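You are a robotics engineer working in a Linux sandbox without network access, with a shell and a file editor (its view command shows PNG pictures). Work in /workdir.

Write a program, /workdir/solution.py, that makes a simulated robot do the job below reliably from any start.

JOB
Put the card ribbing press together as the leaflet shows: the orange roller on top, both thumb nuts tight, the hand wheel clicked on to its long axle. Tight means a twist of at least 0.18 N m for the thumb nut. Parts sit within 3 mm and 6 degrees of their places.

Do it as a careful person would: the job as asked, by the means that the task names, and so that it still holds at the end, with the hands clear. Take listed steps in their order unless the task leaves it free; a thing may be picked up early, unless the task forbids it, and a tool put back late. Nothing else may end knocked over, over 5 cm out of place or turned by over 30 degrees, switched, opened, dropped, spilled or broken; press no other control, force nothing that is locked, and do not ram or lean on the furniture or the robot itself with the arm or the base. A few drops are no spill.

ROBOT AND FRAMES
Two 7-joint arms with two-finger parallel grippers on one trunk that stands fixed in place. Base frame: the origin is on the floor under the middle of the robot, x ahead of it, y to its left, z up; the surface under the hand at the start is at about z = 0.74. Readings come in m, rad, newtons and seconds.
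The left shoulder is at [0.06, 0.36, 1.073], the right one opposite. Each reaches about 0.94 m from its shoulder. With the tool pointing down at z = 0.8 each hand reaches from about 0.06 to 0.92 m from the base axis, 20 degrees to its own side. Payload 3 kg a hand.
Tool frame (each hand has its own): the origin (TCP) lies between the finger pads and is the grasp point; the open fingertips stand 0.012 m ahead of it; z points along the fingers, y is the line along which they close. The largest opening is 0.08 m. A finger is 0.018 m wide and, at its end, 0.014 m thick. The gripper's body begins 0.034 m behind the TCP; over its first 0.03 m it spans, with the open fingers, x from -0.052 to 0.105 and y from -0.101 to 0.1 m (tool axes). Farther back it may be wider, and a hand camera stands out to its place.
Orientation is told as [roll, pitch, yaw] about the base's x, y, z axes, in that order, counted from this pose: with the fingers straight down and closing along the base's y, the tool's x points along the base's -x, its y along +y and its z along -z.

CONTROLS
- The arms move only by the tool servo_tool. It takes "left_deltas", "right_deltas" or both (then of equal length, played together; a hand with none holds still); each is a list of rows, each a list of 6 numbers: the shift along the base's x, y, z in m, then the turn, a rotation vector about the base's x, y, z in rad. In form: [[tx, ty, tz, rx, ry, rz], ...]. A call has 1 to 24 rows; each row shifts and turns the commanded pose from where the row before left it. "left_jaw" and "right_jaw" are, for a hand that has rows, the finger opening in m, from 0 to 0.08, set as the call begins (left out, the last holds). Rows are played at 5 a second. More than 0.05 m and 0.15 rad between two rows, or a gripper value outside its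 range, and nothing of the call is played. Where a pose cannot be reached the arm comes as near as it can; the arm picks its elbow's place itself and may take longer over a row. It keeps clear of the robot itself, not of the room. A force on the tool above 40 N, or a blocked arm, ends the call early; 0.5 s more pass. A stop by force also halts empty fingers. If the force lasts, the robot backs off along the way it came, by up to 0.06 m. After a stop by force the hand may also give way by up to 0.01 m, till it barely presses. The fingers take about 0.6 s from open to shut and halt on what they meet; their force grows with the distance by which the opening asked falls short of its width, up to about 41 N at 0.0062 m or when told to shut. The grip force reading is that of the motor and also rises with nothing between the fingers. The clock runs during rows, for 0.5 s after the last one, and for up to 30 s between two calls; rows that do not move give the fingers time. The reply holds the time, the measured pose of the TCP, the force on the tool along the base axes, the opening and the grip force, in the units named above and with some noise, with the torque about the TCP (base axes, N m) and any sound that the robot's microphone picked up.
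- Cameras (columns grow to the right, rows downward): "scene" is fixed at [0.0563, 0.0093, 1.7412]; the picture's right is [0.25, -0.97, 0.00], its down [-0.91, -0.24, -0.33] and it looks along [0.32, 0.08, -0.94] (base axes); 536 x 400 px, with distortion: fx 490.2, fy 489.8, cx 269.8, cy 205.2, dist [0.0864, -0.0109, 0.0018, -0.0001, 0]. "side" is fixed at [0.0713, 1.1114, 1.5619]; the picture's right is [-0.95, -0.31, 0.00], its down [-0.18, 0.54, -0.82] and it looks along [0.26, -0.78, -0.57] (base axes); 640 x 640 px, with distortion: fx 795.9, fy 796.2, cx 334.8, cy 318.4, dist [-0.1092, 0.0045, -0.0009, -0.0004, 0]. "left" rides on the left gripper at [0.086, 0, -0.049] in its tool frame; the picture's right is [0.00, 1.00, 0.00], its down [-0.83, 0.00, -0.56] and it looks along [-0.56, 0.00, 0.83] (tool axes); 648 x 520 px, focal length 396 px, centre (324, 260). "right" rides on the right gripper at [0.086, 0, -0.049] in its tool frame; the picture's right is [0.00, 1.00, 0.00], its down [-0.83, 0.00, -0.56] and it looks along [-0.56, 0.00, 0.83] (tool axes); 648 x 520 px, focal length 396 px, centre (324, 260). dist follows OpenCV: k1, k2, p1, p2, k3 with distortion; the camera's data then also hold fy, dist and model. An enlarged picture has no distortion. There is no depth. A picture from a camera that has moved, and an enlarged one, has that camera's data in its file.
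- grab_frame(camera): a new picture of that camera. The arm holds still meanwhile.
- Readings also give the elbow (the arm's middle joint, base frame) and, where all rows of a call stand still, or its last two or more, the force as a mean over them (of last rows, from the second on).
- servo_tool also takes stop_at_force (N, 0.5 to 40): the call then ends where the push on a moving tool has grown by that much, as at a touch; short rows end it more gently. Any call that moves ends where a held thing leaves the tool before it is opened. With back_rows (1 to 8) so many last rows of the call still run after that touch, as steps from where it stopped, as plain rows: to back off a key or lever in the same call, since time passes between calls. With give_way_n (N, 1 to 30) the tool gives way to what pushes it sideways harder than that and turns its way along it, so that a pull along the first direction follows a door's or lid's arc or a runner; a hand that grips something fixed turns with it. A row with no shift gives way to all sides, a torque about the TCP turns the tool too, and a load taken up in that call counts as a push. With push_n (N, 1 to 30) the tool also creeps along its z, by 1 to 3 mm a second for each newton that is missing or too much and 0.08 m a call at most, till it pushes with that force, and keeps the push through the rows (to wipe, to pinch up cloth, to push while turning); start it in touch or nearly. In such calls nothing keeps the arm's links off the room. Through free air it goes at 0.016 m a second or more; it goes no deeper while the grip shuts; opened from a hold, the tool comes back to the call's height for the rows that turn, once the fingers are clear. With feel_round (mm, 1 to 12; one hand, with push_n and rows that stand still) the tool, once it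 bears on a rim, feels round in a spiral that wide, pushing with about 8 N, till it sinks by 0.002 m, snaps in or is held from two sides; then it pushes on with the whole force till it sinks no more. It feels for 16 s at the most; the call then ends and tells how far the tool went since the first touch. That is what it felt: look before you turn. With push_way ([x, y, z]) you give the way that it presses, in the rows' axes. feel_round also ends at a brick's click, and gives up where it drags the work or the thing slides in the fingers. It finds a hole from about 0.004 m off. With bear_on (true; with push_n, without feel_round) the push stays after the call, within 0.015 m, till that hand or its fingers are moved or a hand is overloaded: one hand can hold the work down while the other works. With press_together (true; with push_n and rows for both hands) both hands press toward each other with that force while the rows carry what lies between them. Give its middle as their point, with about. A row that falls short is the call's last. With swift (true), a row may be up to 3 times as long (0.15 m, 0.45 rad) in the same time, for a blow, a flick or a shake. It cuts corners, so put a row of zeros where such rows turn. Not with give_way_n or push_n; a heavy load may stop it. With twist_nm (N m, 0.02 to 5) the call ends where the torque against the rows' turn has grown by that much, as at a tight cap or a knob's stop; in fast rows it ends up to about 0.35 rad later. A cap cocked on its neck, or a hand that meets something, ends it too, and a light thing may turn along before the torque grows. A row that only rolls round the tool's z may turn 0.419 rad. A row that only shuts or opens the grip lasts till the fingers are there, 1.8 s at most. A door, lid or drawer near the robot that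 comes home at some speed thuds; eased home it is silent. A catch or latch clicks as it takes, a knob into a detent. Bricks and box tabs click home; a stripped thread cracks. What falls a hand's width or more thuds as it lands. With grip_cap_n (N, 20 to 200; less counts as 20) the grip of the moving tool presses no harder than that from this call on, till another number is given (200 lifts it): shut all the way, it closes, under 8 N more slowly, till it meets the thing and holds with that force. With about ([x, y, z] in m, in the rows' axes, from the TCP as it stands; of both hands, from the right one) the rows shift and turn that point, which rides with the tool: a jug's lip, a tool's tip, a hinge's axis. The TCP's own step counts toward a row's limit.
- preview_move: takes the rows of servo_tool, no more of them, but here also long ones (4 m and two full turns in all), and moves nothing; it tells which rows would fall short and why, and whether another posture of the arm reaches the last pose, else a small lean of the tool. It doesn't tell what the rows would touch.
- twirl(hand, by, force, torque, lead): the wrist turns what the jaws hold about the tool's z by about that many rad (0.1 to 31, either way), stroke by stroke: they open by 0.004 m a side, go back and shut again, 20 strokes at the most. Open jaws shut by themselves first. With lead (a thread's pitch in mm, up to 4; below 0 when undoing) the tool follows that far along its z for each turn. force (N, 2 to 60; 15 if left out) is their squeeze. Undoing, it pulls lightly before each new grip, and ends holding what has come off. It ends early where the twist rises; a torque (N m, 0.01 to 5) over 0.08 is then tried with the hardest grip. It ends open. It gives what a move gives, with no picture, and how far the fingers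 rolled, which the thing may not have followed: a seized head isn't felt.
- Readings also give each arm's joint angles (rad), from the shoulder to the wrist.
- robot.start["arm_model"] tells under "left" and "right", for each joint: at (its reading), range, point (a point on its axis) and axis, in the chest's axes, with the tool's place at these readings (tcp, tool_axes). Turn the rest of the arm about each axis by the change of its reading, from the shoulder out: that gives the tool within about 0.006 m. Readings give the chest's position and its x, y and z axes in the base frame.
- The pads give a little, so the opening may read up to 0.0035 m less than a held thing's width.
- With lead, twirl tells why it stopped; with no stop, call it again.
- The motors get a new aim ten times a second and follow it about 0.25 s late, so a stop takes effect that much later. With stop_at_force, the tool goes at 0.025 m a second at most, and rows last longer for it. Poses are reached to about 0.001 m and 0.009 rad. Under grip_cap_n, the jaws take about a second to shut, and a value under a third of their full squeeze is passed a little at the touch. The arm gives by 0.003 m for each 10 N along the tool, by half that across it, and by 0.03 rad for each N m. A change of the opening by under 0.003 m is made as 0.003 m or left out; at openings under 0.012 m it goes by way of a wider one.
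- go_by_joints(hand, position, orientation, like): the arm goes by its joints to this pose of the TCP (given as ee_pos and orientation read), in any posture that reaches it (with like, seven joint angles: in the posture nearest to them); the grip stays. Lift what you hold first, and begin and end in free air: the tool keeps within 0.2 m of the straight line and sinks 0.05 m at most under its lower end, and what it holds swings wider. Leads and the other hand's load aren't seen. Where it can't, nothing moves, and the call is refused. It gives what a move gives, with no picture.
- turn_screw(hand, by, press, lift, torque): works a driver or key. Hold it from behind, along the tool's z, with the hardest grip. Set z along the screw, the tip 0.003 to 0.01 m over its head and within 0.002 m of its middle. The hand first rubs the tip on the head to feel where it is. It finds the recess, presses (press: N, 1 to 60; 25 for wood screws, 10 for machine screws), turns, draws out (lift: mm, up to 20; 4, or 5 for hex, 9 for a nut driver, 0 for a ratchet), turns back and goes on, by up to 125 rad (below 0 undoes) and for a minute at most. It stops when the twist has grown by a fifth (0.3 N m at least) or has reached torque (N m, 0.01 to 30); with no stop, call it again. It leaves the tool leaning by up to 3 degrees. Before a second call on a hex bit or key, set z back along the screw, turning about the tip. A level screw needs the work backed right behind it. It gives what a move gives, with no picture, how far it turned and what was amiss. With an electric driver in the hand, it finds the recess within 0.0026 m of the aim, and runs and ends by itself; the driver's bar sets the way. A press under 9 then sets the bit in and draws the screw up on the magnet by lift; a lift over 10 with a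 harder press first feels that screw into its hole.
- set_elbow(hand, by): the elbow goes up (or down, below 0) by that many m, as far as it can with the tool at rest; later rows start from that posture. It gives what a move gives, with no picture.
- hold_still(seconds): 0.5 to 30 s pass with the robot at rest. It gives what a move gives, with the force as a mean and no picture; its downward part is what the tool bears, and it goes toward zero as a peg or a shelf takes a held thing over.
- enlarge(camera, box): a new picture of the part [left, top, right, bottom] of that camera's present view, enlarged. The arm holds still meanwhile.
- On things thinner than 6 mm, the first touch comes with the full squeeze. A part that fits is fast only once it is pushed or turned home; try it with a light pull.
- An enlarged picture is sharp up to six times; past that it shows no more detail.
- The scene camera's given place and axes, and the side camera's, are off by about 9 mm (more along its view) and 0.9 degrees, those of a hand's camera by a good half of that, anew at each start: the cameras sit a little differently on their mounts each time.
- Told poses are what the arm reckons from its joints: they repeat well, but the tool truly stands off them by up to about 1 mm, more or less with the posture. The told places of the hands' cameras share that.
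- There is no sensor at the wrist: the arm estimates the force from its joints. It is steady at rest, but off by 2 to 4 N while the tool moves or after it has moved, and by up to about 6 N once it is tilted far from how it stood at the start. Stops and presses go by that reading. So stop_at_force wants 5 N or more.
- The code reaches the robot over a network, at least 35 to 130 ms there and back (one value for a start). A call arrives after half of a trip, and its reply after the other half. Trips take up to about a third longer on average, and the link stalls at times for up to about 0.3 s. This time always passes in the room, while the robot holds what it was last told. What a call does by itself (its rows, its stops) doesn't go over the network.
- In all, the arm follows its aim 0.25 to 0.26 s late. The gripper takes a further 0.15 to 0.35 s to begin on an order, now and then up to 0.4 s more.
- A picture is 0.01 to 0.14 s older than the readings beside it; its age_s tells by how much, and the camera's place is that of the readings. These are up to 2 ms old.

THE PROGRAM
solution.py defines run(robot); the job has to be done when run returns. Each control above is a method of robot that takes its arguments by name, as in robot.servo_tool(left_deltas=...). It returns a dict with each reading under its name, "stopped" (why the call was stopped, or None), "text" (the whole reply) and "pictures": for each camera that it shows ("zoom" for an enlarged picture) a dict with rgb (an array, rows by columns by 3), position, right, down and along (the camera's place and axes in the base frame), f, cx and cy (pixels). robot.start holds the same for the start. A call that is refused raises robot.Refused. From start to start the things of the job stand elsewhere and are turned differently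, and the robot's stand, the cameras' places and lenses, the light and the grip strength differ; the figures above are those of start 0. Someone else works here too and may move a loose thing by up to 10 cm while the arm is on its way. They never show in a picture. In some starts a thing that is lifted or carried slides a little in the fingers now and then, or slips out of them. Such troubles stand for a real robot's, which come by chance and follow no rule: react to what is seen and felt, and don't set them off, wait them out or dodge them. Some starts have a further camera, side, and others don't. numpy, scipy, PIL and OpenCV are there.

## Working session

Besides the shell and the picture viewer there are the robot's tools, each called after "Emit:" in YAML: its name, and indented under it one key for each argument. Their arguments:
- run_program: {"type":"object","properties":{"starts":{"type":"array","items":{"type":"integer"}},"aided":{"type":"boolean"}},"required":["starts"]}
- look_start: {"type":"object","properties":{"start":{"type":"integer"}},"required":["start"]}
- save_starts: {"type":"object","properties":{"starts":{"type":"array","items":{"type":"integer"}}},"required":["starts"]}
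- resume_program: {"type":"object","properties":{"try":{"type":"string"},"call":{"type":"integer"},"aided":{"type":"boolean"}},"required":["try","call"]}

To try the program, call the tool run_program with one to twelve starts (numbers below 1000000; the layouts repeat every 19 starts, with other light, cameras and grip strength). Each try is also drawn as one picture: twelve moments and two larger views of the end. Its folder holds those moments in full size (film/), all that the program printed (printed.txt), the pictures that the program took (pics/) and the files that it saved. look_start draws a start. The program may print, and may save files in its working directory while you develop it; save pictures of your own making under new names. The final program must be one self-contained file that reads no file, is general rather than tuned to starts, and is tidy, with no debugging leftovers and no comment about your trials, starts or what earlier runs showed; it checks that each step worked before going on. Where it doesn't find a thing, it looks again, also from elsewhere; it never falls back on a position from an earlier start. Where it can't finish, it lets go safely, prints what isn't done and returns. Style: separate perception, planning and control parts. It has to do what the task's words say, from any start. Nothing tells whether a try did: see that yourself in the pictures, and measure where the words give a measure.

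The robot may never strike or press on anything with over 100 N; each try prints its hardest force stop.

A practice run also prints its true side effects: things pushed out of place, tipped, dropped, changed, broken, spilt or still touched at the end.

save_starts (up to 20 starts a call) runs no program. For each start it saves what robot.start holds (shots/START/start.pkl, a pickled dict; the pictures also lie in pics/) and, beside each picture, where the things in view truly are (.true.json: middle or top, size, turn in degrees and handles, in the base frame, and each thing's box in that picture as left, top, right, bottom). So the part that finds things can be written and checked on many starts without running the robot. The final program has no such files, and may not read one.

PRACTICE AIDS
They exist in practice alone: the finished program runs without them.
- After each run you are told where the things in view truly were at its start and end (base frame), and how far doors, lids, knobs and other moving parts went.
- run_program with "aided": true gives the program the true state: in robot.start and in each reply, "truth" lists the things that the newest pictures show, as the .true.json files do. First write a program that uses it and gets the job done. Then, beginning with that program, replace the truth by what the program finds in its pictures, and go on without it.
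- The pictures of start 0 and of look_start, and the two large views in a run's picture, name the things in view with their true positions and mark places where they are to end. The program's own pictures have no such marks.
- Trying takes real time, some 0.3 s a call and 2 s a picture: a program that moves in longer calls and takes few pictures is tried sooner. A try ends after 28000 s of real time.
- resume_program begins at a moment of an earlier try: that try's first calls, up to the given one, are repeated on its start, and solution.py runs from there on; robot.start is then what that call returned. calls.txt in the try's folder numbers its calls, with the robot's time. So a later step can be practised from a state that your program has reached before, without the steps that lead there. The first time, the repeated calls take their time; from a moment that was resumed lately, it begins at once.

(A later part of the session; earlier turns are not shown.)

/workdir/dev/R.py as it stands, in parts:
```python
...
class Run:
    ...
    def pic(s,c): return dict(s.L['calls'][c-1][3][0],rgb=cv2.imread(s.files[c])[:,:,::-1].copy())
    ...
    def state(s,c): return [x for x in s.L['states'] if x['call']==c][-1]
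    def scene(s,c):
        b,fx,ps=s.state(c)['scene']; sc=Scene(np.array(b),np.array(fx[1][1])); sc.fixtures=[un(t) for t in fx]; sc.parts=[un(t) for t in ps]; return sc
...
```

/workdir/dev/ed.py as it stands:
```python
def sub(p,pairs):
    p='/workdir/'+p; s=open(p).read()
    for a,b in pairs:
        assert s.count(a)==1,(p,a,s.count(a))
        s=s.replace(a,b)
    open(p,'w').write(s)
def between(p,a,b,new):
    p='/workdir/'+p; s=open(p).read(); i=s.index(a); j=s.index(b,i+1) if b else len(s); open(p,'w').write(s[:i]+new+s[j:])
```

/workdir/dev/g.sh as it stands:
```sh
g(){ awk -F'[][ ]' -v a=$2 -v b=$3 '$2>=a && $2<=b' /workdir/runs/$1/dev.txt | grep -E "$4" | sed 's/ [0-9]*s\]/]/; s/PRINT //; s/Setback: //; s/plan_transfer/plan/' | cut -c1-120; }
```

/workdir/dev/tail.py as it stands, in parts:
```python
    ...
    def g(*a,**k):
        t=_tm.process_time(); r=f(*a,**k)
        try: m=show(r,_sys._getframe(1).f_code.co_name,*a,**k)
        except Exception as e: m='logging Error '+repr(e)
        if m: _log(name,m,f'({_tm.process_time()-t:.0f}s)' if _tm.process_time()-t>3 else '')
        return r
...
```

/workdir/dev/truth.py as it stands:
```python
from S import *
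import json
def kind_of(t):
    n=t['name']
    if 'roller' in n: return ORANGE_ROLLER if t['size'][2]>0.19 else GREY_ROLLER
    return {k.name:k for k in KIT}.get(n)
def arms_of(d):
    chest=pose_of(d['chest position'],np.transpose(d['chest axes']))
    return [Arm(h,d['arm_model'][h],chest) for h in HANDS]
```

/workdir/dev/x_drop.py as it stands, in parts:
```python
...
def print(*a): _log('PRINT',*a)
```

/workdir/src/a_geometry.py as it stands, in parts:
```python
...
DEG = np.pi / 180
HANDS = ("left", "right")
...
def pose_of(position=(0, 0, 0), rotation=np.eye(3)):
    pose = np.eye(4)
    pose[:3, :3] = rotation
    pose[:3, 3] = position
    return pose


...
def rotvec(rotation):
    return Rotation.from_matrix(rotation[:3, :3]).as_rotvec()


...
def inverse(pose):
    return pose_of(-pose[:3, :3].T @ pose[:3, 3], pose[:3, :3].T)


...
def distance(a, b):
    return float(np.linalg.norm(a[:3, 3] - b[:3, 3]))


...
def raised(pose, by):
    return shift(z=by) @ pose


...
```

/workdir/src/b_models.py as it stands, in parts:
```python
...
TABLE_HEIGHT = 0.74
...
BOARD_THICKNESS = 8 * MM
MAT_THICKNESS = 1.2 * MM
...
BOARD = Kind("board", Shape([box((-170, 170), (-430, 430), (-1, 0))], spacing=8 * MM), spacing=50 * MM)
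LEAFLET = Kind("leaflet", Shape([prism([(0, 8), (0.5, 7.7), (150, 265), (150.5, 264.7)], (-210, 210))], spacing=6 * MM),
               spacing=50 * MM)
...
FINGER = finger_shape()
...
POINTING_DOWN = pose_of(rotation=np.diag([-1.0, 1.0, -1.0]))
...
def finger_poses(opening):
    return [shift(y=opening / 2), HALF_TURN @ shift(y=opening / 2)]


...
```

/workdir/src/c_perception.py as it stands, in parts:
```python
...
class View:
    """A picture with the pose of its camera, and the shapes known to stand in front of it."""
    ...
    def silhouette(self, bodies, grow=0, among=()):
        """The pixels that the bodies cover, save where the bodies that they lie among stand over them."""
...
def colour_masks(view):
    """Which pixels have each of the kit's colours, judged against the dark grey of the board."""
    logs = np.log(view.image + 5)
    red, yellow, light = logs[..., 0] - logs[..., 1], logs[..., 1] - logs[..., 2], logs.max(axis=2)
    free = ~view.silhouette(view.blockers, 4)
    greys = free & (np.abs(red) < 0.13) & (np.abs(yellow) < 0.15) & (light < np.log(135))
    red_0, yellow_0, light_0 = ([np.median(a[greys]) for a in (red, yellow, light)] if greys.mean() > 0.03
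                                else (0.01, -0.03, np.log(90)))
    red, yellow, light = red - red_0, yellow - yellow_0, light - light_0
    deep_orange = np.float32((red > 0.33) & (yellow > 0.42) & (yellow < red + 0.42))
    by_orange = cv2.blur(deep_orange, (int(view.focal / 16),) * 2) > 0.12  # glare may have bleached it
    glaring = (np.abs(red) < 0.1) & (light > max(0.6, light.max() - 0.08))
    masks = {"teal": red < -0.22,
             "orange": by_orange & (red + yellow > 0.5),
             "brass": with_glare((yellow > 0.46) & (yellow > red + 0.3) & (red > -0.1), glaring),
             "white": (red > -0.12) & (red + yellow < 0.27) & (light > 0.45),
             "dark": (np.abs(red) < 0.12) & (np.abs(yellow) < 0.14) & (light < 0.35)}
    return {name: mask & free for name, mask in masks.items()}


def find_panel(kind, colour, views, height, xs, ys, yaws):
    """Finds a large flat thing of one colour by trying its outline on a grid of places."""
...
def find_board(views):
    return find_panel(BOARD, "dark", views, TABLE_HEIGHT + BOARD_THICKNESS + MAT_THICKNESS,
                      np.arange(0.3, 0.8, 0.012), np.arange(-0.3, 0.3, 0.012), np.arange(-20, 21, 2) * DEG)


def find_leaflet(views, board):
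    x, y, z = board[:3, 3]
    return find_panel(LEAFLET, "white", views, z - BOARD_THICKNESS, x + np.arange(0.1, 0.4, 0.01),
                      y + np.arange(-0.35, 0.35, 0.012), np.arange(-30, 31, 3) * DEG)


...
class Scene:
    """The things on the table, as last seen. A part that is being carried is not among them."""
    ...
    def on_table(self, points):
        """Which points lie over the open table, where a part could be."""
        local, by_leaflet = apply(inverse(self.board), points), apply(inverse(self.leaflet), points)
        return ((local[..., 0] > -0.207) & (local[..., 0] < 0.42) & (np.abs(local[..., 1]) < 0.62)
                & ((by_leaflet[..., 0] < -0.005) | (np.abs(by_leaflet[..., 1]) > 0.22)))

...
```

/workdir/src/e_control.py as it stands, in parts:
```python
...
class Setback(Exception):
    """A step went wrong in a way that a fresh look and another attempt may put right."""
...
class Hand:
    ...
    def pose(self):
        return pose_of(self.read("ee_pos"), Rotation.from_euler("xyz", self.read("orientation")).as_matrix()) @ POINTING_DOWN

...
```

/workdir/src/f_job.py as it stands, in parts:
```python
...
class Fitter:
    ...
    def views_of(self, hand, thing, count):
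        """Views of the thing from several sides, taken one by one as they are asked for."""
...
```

```bash
cd /workdir; ls runs/029_start77; head -c 600 runs/029_start77/printed.txt
```

```text
calls.txt
dev.txt
film
film.png
log.pkl
o015.jpg
o016.jpg
o017.jpg
o018.jpg
o019.jpg
o020.jpg
o021.jpg
o022.jpg
o023.jpg
o024.jpg
o025.jpg
o026.jpg
o027.jpg
o028.jpg
o029.jpg
o030.jpg
o031.jpg
o035.jpg
o037.jpg
o041.jpg
o043.jpg
o045.jpg
o049.jpg
o053.jpg
o055.jpg
o059.jpg
o061.jpg
o063.jpg
o067.jpg
o069.jpg
o071.jpg
o075.jpg
o078.jpg
o080.jpg
o084.jpg
o087.jpg
o089.jpg
o093.jpg
o096.jpg
o098.jpg
o102.jpg
o106.jpg
o108.jpg
o112.jpg
o116.jpg
o118.jpg
o122.jpg
o128.jpg
o130.jpg
o134.jpg
o137.jpg
o139.jpg
o143.jpg
o146.jpg
o148.jpg
o152.jpg
o154.jpg
o156.jpg
o160.jpg
o162.jpg
o164.jpg
o168.jpg
o171.jpg
o173.jpg
o177.jpg
o182.jpg
o184.jpg
o188.jpg
o191.jpg
o194.jpg
o198.jpg
o202.jpg
o204.jpg
o208.jpg
o211.jpg
o214.jpg
o220.jpg
o223.jpg
o226.jpg
o231.jpg
o235.jpg
o239.jpg
o241.jpg
o245.jpg
o247.jpg
o249.jpg
o255.jpg
o258.jpg
o261.jpg
o265.jpg
o267.jpg
o269.jpg
o273.jpg
o276.jpg
o284.jpg
o286.jpg
o290.jpg
o292.jpg
o295.jpg
o297.jpg
o301.jpg
o303.jpg
o307.jpg
o309.jpg
o313.jpg
o315.jpg
o323.jpg
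o330.jpg
pics
printed.txt
solution.py
The press is assembled.
```

```bash
cd /workdir; . dev/g.sh; g '029_start83' 0 130 'identify (feed|grey|hand)|board|mount' | awk '{printf "%s %s %s %s %s %s %s t%s; ", $1,$4,$5,$7,$8,$9,$10,$NF}' | cut -c1-2500; echo; grep "identify feed" runs/029_start83/dev.txt | grep -E "\[ ?7[5-8].\. +3" | cut -c1-90 | head
```

```text
[7]       t0.77; [10]       t0.84; [10] [0.63 0.01     t0.75]; [19] roller m=0.61 [575. 283. 763.] tilt t93; [20] wheel m=0.28 [440. -75. 766.] tilt t92; [21] wheel m=0.28 [858. 31. 767.] tilt t113; [22] wheel m=0.31 [ 917. -112. 767.] t108; [23] wheel m=0.37 [905. -83. 767.] tilt t107; [24] platform m=0.35 [903. 23. 769.] tilt t13; [32] platform m=0.90 [ 756. -264. 775.] t0; [33] wheel m=0.64 [ 659. -317. 777.] t89; [34] platform m=0.22 [ 695. -502. 783.] t38; [35] platform m=0.22 [934. -51. 783.] tilt t39; [36] platform m=0.32 [1025. -17. 771.] tilt t20; [42] platform m=0.24 [937. -26. 761.] tilt t67; [43] platform m=0.28 [913. -92. 769.] tilt t10; [44] platform m=0.34 [ 956. -224. 788.] t50; [49] platform m=0.26 [910. -93. 772.] tilt t13; [50] platform m=0.30 [ 988. -230. 768.] t52; [51] platform m=0.21 [ 697. -539. 779.] t19; [52] platform m=0.21 [906. -83. 769.] tilt t8; [53] platform m=0.27 [908. -55. 769.] tilt t9; [54] platform m=0.37 [ 944. -223. 782.] t32; [55] platform m=0.24 [999. -68. 769.] tilt t3; [56] platform m=0.23 [1007. -110. 771.] tilt t33; [61] platform m=0.33 [432. -60. 790.] tilt t158; [62] platform m=0.04 [ 580. -533. 788.] t59; [63] platform m=0.19 [ 690. -552. 783.] t39; 
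```

```bash
cd /workdir/dev; python - <<'E'
from R import *
r=Run('029_start83'); sc=r.scene(20); print(sc.leaflet[:3,3],rotvec(sc.leaflet)/DEG, sc.on_table(np.array([0.766,0.378,0.76])))
print([(i+1,c[0],c[1].get('camera')) for i,c in enumerate(r.L['calls'][:16])])
for d in sorted(glob.glob('/workdir/runs/02[89]_*')):
    r=Run(os.path.basename(d)); sc=r.scene(20); print(d[-2:],np.round((inverse(sc.board)@sc.leaflet)[:2,3]*1000),round(rotvec(sc.leaflet)[2]/DEG),end='; ')
E
python o.py 029_start83 p5 p8 w13 w14; sed -n '/^def find_panel/,/^# -----/p' ../src/c_perception.py
```

```text
[0.81 0.21 0.74] [ 0.    0.   19.71] False
[(1, 'servo_tool', None), (2, 'servo_tool', None), (3, 'servo_tool', None), (4, 'servo_tool', None), (5, 'grab_frame', 'left'), (6, 'enlarge', 'left'), (7, 'enlarge', 'left'), (8, 'grab_frame', 'right'), (9, 'enlarge', 'right'), (10, 'enlarge', 'right'), (11, 'servo_tool', None), (12, 'servo_tool', None), (13, 'grab_frame', 'left'), (14, 'grab_frame', 'right'), (15, 'enlarge', 'left'), (16, 'enlarge', 'left')]
67 [238.  15.] -11; 68 [228.  64.] -1; 69 [195. -33.] 1; 70 [241.  10.] 6; 71 [241.   1.] 5; 72 [ 212. -118.] 7; 73 [205.  16.] 1; 74 [239. -54.] 6; 75 [254. -50.] -4; 76 [245.  27.] 3; 77 [241.  31.] -10; 78 [215.  32.] 5; 79 [234. -18.] 1; 80 [243.  37.] 1; 81 [220.  56.] -1; 82 [233. -31.] -3; 83 [179. 202.] 20; 84 [245. -21.] -3; 85 [239. -49.] 4; 94 [251. -48.] -4; def find_panel(kind, colour, views, height, xs, ys, yaws):
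    """Finds a large flat thing of one colour by trying its outline on a grid of places."""
    shape = kind.shape
    rim = shape.points[::max(1, len(shape.points) // 70)]
    along = shape.tangents[::max(1, len(shape.points) // 70)]
    inward = (shape.low + shape.high) / 2 - rim
    inward = 0.012 * unit(inward - along * np.sum(inward * along, axis=1, keepdims=True))
    places = np.array(list(itertools.product(xs, ys, [height])))
    layers = [(view, cv2.blur(np.float32(colour_masks(view)[colour]), (5, 5)), ~view.silhouette(view.blockers, 16))
              for view in views]
    guesses = []
    for yaw in yaws:
        scores = np.zeros(len(places))
        for view, mask, free in layers:
            inner, outer = (view.project(places[:, None] + apply(turn(z=yaw), rim + s * inward)) for s in (1, -1))
            usable = view.shows(inner) & view.shows(outer) & sample(free, outer)
            scores += np.sum(usable * (sample(mask, inner) - sample(mask, outer) - 0.2), axis=1)
        guesses.append((scores.max(), shift(*places[scores.argmax()]) @ turn(z=yaw)))
    pose = max(guesses, key=lambda guess: guess[0])[1]
    return fit(shape, pose, views, 0.014, slack=(0.05, 0.05, 0.002, 1e-5, 1e-5, 0.1))


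def find_board(views):
    return find_panel(BOARD, "dark", views, TABLE_HEIGHT + BOARD_THICKNESS + MAT_THICKNESS,
                      np.arange(0.3, 0.8, 0.012), np.arange(-0.3, 0.3, 0.012), np.arange(-20, 21, 2) * DEG)


def find_leaflet(views, board):
    x, y, z = board[:3, 3]
    return find_panel(LEAFLET, "white", views, z - BOARD_THICKNESS, x + np.arange(0.1, 0.4, 0.01),
                      y + np.arange(-0.35, 0.35, 0.012), np.arange(-30, 31, 3) * DEG)


# ---------- Telling the parts apart
```

View /workdir/view/m.png

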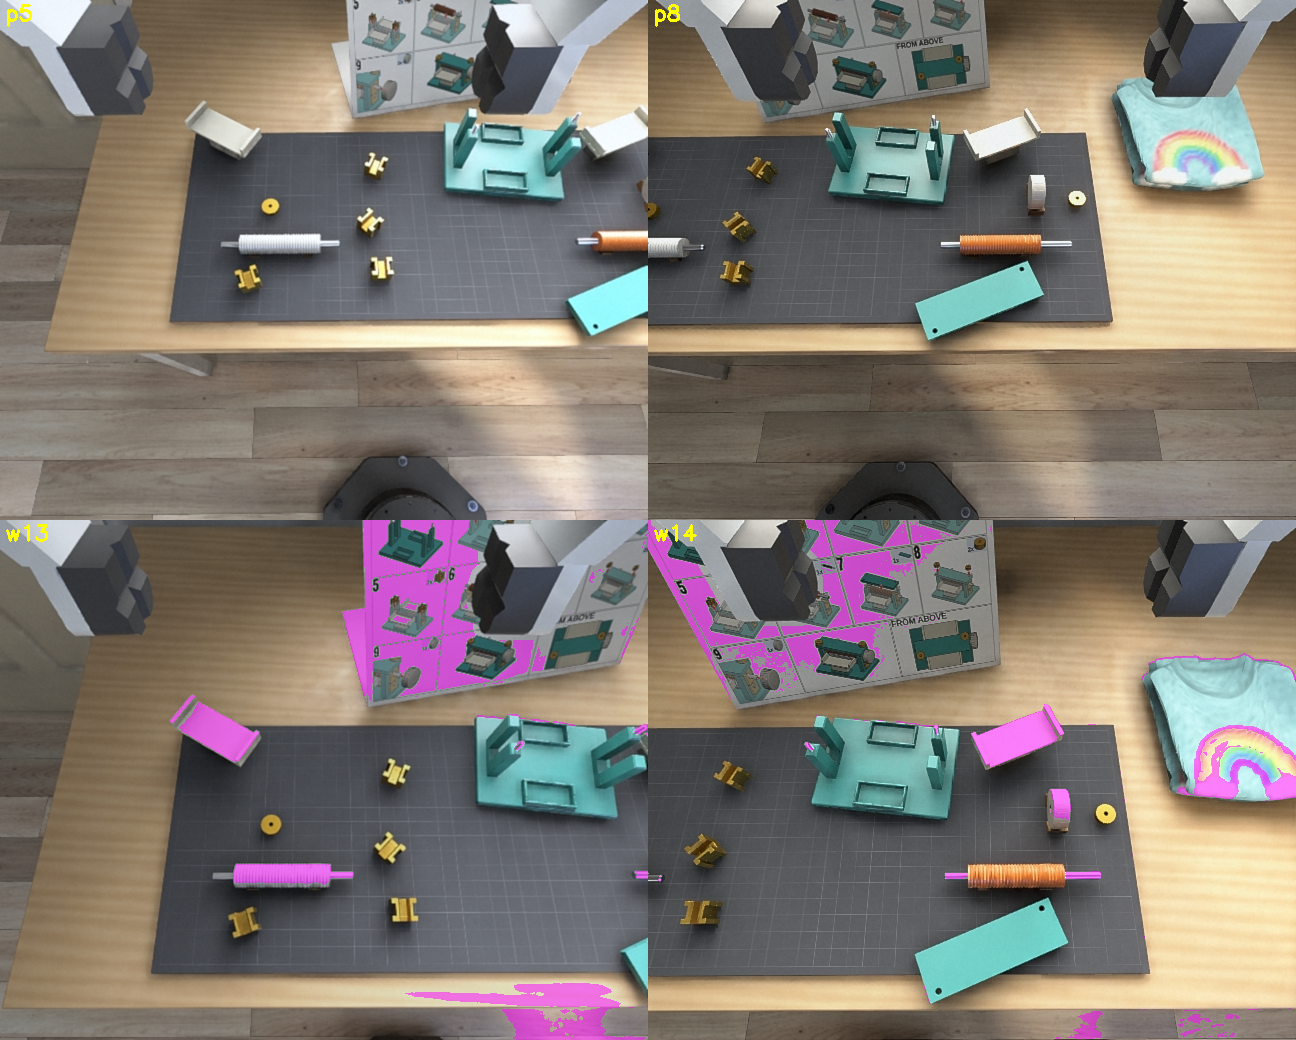

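```bash
cd /workdir/dev; python - <<'E'
from ed import *
sub('src/c_perception.py',[('''def find_panel(kind, colour, views, height, xs, ys, yaws):
    """Finds a large flat thing of one colour by trying its outline on a grid of places."""
''','''def find_panel(kind, views, masks, height, xs, ys, yaws):
    """Finds the large flat thing that the masks show by trying its outline on a grid of places."""
'''),
('''    layers = [(view, cv2.blur(np.float32(colour_masks(view)[colour]), (5, 5)), ~view.silhouette(view.blockers, 16))
              for view in views]
''','''    layers = [(view, cv2.blur(np.float32(mask), (5, 5)), ~view.silhouette(view.blockers, 16))
              for view, mask in zip(views, masks)]
'''),
('''    return find_panel(BOARD, "dark", views, TABLE_HEIGHT + BOARD_THICKNESS + MAT_THICKNESS,
''','''    masks = [colour_masks(view)["dark"] for view in views]
    return find_panel(BOARD, views, masks, TABLE_HEIGHT + BOARD_THICKNESS + MAT_THICKNESS,
'''),
('''    return find_panel(LEAFLET, "white", views, z - BOARD_THICKNESS,''','''    masks = [colour_masks(view)["not wood"] & ~view.silhouette([(BOARD.shape, board)], 3) for view in views]
    return find_panel(LEAFLET, views, masks, z - BOARD_THICKNESS,'''),
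('''             "dark": (np.abs''','''             "not wood": red + yellow < 0.27,
             "dark": (np.abs''')])
E
cat > t_leaf.py <<'E'
from R import *
rows=[]
for d in sorted(glob.glob('/workdir/runs/0[12][14-9]_*')):
    try: r=Run(os.path.basename(d)); st=r.state(11); assert r.L['calls'][4][0]=='grab_frame' and r.L['calls'][6][0]=='enlarge' and r.state(3)['scene'] is None
    except Exception: continue
    V=[]
    for c,h in ((5,0),(8,1)):
        q=r.L['calls'][3][2]; n=HANDS[h]; T=pose_of(q[n+'_ee_pos'],Rotation.from_euler('xyz',q[n+'_orientation']).as_matrix())@POINTING_DOWN
        V.append(View(r.pic(c),T@np.array(st['hands'][h][0]),[(FINGER,T@p) for p in finger_poses(0.08)]))
    sc=r.scene(11); f=find_leaflet(V,sc.board); n=int(d.split('start')[1]); g=find_leaflet(V+[r.view(13),r.view(14)],sc.board)
    b=[l for l in open(d+'/dev.txt') if 'find_board' in l][0].split()[3]
    rows.append(f'{n%19:2d}/{n} b{b} {f.match:.2f} n{f.edges} d{distance(f.pose,sc.leaflet)*1000:.0f} | {g.match:.2f} d{distance(g.pose,f.pose)*1000:.0f}')
print('; '.join(sorted(rows)))
E
python t_leaf.py
```

```text
 0/19 b0.91 0.92 n293 d0 | 0.91 d1;  0/38 b0.85 0.71 n286 d0 | 0.78 d3;  0/57 b0.74 0.79 n284 d0 | 0.85 d2;  0/76 b0.91 0.98 n291 d0 | 0.90 d2;  1/20 b0.89 0.90 n311 d0 | 0.87 d0;  1/58 b0.89 0.90 n287 d0 | 0.92 d1;  1/77 b0.84 0.93 n285 d0 | 0.91 d1;  2/21 b0.91 0.71 n269 d0 | 0.86 d1;  2/40 b0.91 0.99 n280 d0 | 0.99 d1;  2/59 b0.89 0.77 n272 d0 | 0.98 d4;  2/78 b0.87 0.77 n272 d0 | 0.94 d3;  3/60 b0.88 0.88 n208 d0 | 0.94 d2;  3/79 b0.92 0.95 n250 d0 | 0.98 d1;  4/42 b0.75 0.79 n242 d0 | 0.69 d1;  4/61 b0.82 0.52 n238 d1 | 0.71 d4;  4/80 b0.95 0.95 n252 d0 | 0.96 d1;  5/100 b0.88 0.89 n280 d0 | 0.95 d1;  5/24 b0.36 0.91 n282 d0 | 0.90 d1;  5/43 b0.70 0.56 n284 d0 | 0.66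 d3;  5/62 b0.88 0.89 n275 d0 | 0.91 d1;  5/81 b0.78 0.81 n275 d0 | 0.49 d8;  6/101 b0.83 0.99 n248 d0 | 0.96 d2;  6/44 b0.88 0.89 n276 d0 | 0.69 d1;  6/63 b0.87 0.83 n247 d0 | 0.74 d1;  6/82 b0.80 0.94 n261 d0 | 0.93 d0;  7/102 b0.71 0.94 n180 d0 | 0.98 d2;  7/45 b0.78 0.97 n178 d0 | 0.99 d3;  7/64 b0.74 0.97 n175 d0 | 0.98 d2;  7/83 b0.75 0.79 n200 d275 | 0.94 d8;  8/103 b0.81 0.98 n194 d0 | 0.99 d2;  8/46 b0.83 0.86 n202 d0 | 0.86 d3;  8/65 b0.84 0.79 n238 d0 | 0.88 d2;  8/84 b0.64 0.65 n203 d0 | 0.83 d3;  9/104 b0.96 0.98 n273 d0 | 0.98 d2;  9/47 b0.96 0.99 n275 d0 | 0.99 d1;  9/66 b0.96 0.90 n275 d0 | 0.92 d3;  9/85 b0.95 0.76 n276 d0 | 0.58 d1; 10/105 b0.86 0.90 n311 d0 | 0.93 d1; 10/48 b0.75 0.83 n352 d0 | 0.85 d2; 10/67 b0.84 0.85 n308 d0 | 0.89 d2; 11/106 b0.52 0.52 n288 d1 | 0.58 d4; 11/49 b0.73 0.86 n293 d0 | 0.98 d1; 11/68 b0.74 0.65 n293 d1 | 0.85 d2; 12/107 b0.60 0.75 n287 d0 | 0.87 d1; 12/50 b0.81 0.89 n293 d0 | 0.94 d1; 12/50 b0.91 0.95 n294 d0 | 0.96 d1; 12/69 b0.80 0.86 n291 d0 | 0.92 d1; 13/51 b0.75 0.85 n257 d0 | 0.89 d3; 13/70 b0.77 0.99 n219 d0 | 0.99 d1; 14/52 b0.70 0.78 n325 d0 | 0.95 d1; 14/71 b0.81 0.98 n331 d0 | 0.98 d0; 15/53 b0.93 0.96 n281 d0 | 0.98 d0; 15/72 b0.81 0.72 n286 d0 | 0.86 d2; 16/54 b0.92 0.66 n271 d0 | 0.79 d4; 16/73 b0.69 0.82 n280 d0 | 0.74 d1; 17/55 b0.87 0.91 n329 d0 | 0.88 d1; 17/74 b0.81 0.76 n323 d0 | 0.72 d1; 18/56 b0.90 0.97 n334 d0 | 0.96 d0; 18/75 b0.57 0.78 n331 d1 | 0.89 d1; 18/94 b0.90 0.97 n335 d0 | 0.95 d0
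```

```bash
cd /workdir/dev; python - <<'E'
from ed import *
between('src/f_job.py','            board = find_board(views) if','    def views_of(','''            board = find_board(views) if len(views) == len(HANDS) else None
            if board and board.match > 0.3:
                board = raised(board.pose, TABLE_HEIGHT + BOARD_THICKNESS - board.pose[2, 3])
                leaflet = find_leaflet(views, board)
                if leaflet.match > 0.3:
                    self.scene = Scene(board, leaflet.pose)
                    return
        raise Setback("the cameras do not show the fingers, the board and the leaflet")

''')
E
grep -h fit_mount ../runs/0[12]*/dev.txt | awk '{print $4}' | sort -n | head -6 | tr '\n' ' '; echo; . ./g.sh; g '029_start77' 312 332 . | sed 's/the force on the tool changed.*/touch/'; echo; g '029_start81' 385 510 'plan|in_hand|feel|PRINT|extra|in_seat|find_again'; echo; g 029_start84 0 999 'nut|PRINT|feel reach' | grep -B7 -A6 "met something"
```

```text
0.69 0.69 0.71 0.71 0.72 0.72 
[313] find_in_hand wheel m=0.96 n=86 d=0.0/0.1  
[313] find_frame frame m=0.65 n=207 d=0.3/0.0  
[315] find_in_hand wheel m=0.95 n=86 d=0.0/0.0  
[315] find_frame frame m=0.62 n=435 d=0.5/0.1  
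[316]   stopped: stopped in row 7 (left hand): touch
[316] feel click_on short 6.1 F [-0.7  0.2 -0.4] 
[320]   extra {'heard': 'snap'}
[323] find_in_hand wheel m=0.97 n=85 d=0.6/0.2  
[323] find_frame frame m=0.64 n=224 d=0.7/0.0  
[330] find_frame frame m=0.69 n=210 d=0.3/0.2  
[330] find_in_seat wheel m=0.97 n=168 d=1.9/0.4  
[332] The press is assembled.
[332] END

[395] plan hand wheel 3.8 left hold [0 0 0] gc 0.0 tilt 15 15 slide 0  
[398] find_again wheel m=0.93 n=172 d=2.0/0.1  
[401] feel reach_for short 0.6 F [-0.6  1.4 -0.4] 
[404] find_in_hand wheel m=0.80 n=86 d=0.8/0.3  
[407] find_in_hand wheel m=0.92 n=86 d=0.0/0.1  
[410] find_in_hand wheel m=0.92 n=84 d=0.3/1.5  
[410] plan_brace press frame 3.1 right hold [-45   0   4] gc 0.0 tilt 30  
[414] feel brace short 0.4 F [4.5 0.8 0.7] 
[417] find_in_hand wheel m=0.95 n=86 d=0.2/1.1  
[420] find_in_hand wheel m=0.94 n=86 d=0.1/0.2  
[421] feel click_on short 19.0 F [-1.   0.7 -1.3] 
[424] find_in_hand wheel m=0.90 n=85 d=0.1/0.9  
[427] find_in_hand wheel m=0.94 n=85 d=0.2/0.8  
[428] feel click_on short 18.7 F [-2.   0.9 -0.6] 
[431] find_in_hand wheel m=0.95 n=87 d=0.1/1.1  
[434] find_in_hand wheel m=0.94 n=83 d=0.2/0.7  
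[435] feel click_on short 18.7 F [-1.7  1.6 -1.8] 
[438] find_in_hand wheel m=0.91 n=83 d=0.1/0.0  
[441] find_in_hand wheel m=0.93 n=82 d=0.1/0.6  
[442] feel click_on short 18.6 F [-1.4  0.8 -0.9] 
[443] the hand wheel does not click on
[451] find_in_hand wheel m=0.87 n=82 d=0.1/0.1  
[452] feel put_down short 1.4 F [ 0.   1.2 -0.3] 
[465] plan hand wheel 6.1 right hold [0 0 0] gc 0.0 tilt 34 33 slide 0  
[468] find_again wheel m=0.94 n=170 d=0.4/0.5  
[471] feel reach_for short 0.3 F [0.7 0.  1.6] 
[474] find_in_hand wheel m=0.96 n=68 d=0.6/3.5  
[476] find_in_hand wheel m=0.98 n=54 d=0.2/7.1  
[478] find_in_hand wheel m=0.96 n=55 d=0.1/0.2  
[478] plan_brace press frame 3.4 left hold [-45   0   4] gc 0.0 tilt 15  
[481] feel brace short 0.7 F [-1.5  1.2  0.5] 
[484] find_in_hand wheel m=0.98 n=60 d=0.2/6.1  
[486] find_in_hand wheel m=0.97 n=60 d=0.0/0.8  
[487] feel click_on short 17.0 F [ 0.3 -0.1  2. ] 
[490] find_in_hand wheel m=0.98 n=58 d=0.0/0.5  
[493] find_in_hand wheel m=0.98 n=58 d=0.0/0.3  
[494] feel click_on short 10.0 F [0.4 0.7 1. ] 
[499]   extra {'heard': 'snap'}
[502] find_in_hand wheel m=0.98 n=57 d=0.5/0.4  
[509] find_in_seat wheel m=0.99 n=170 d=1.2/0.6  
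[510] The press is assembled.

[215] feel reach_for short 0.4 F [-0.2  1.5 -1.9] 
[230] plan thumb nut 1.3 right hold [0 0 6] gc 0.9 tilt 11 0 slide 0  
[232] find_again nut m=0.93 n=110 d=2.3/11.4  
[232] plan thumb nut 0.0 right hold [0 0 6] gc 0.0 tilt 0 0 slide 0  
[234] find_again nut m=0.89 n=110 d=0.2/0.2  
[236] fit nut m=0.94 n=219 d=1.6/0.2  
[237] feel reach_for short 3.4 F [0.9 0.2 3.7] 
[237] the hand met something on its way to the thumb nut
[250] identify thumb nut m=0.89 at [ 445. -195.  748.] tilt 14  
[252] identify thumb nut m=0.88 at [ 635. -296.  755.] tilt 1  
[252] plan thumb nut 0.0 right hold [0 0 6] gc 0.0 tilt 1 0 slide 0  
[255] find_again nut m=0.94 n=110 d=0.7/0.7  
[257] fit nut m=0.94 n=218 d=1.2/0.3  
[258] feel reach_for short 0.4 F [ 0.7 -0.2 -0.8] 
```

```bash
cd /workdir && wc -l src/*.py && ls dev
```

```text
   219 src/a_geometry.py
   255 src/b_models.py
   717 src/c_perception.py
   552 src/d_planning.py
   160 src/e_control.py
   531 src/f_job.py
  2434 total
M0.pkl
M1.pkl
R.py
S.py
build.py
calls.py
e1.py
e2.py
e3.py
e4.py
e5.py
e6.py
ed.py
g.sh
lib0.py
measure.py
measure2.py
measure3.py
mont.py
mounts.pkl
o.py
s.sh
scenes.pkl
stats.py
t1.py
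t12.py
t_106.py
t_106b.py
t_again.py
t_carry.py
t_case.py
t_col.py
t_drop.py
t_glare.py
t_hand.py
t_hole.py
t_hole2.py
t_ko.py
t_leaf.py
t_mount.py
t_nat.py
t_nut.py
t_or.py
t_parts.py
t_plan.py
t_post.py
t_rest.py
t_slide.py
t_slide2.py
t_slide3.py
t_slide4.py
t_slide5.py
t_tw.py
t_way.py
t_wheel.py
tail.py
touch.py
tri.py
truth.py
why.py
x1.py
x2.py
x3.py
x4.py
x5.py
x_drop.py
x_steps.py
```

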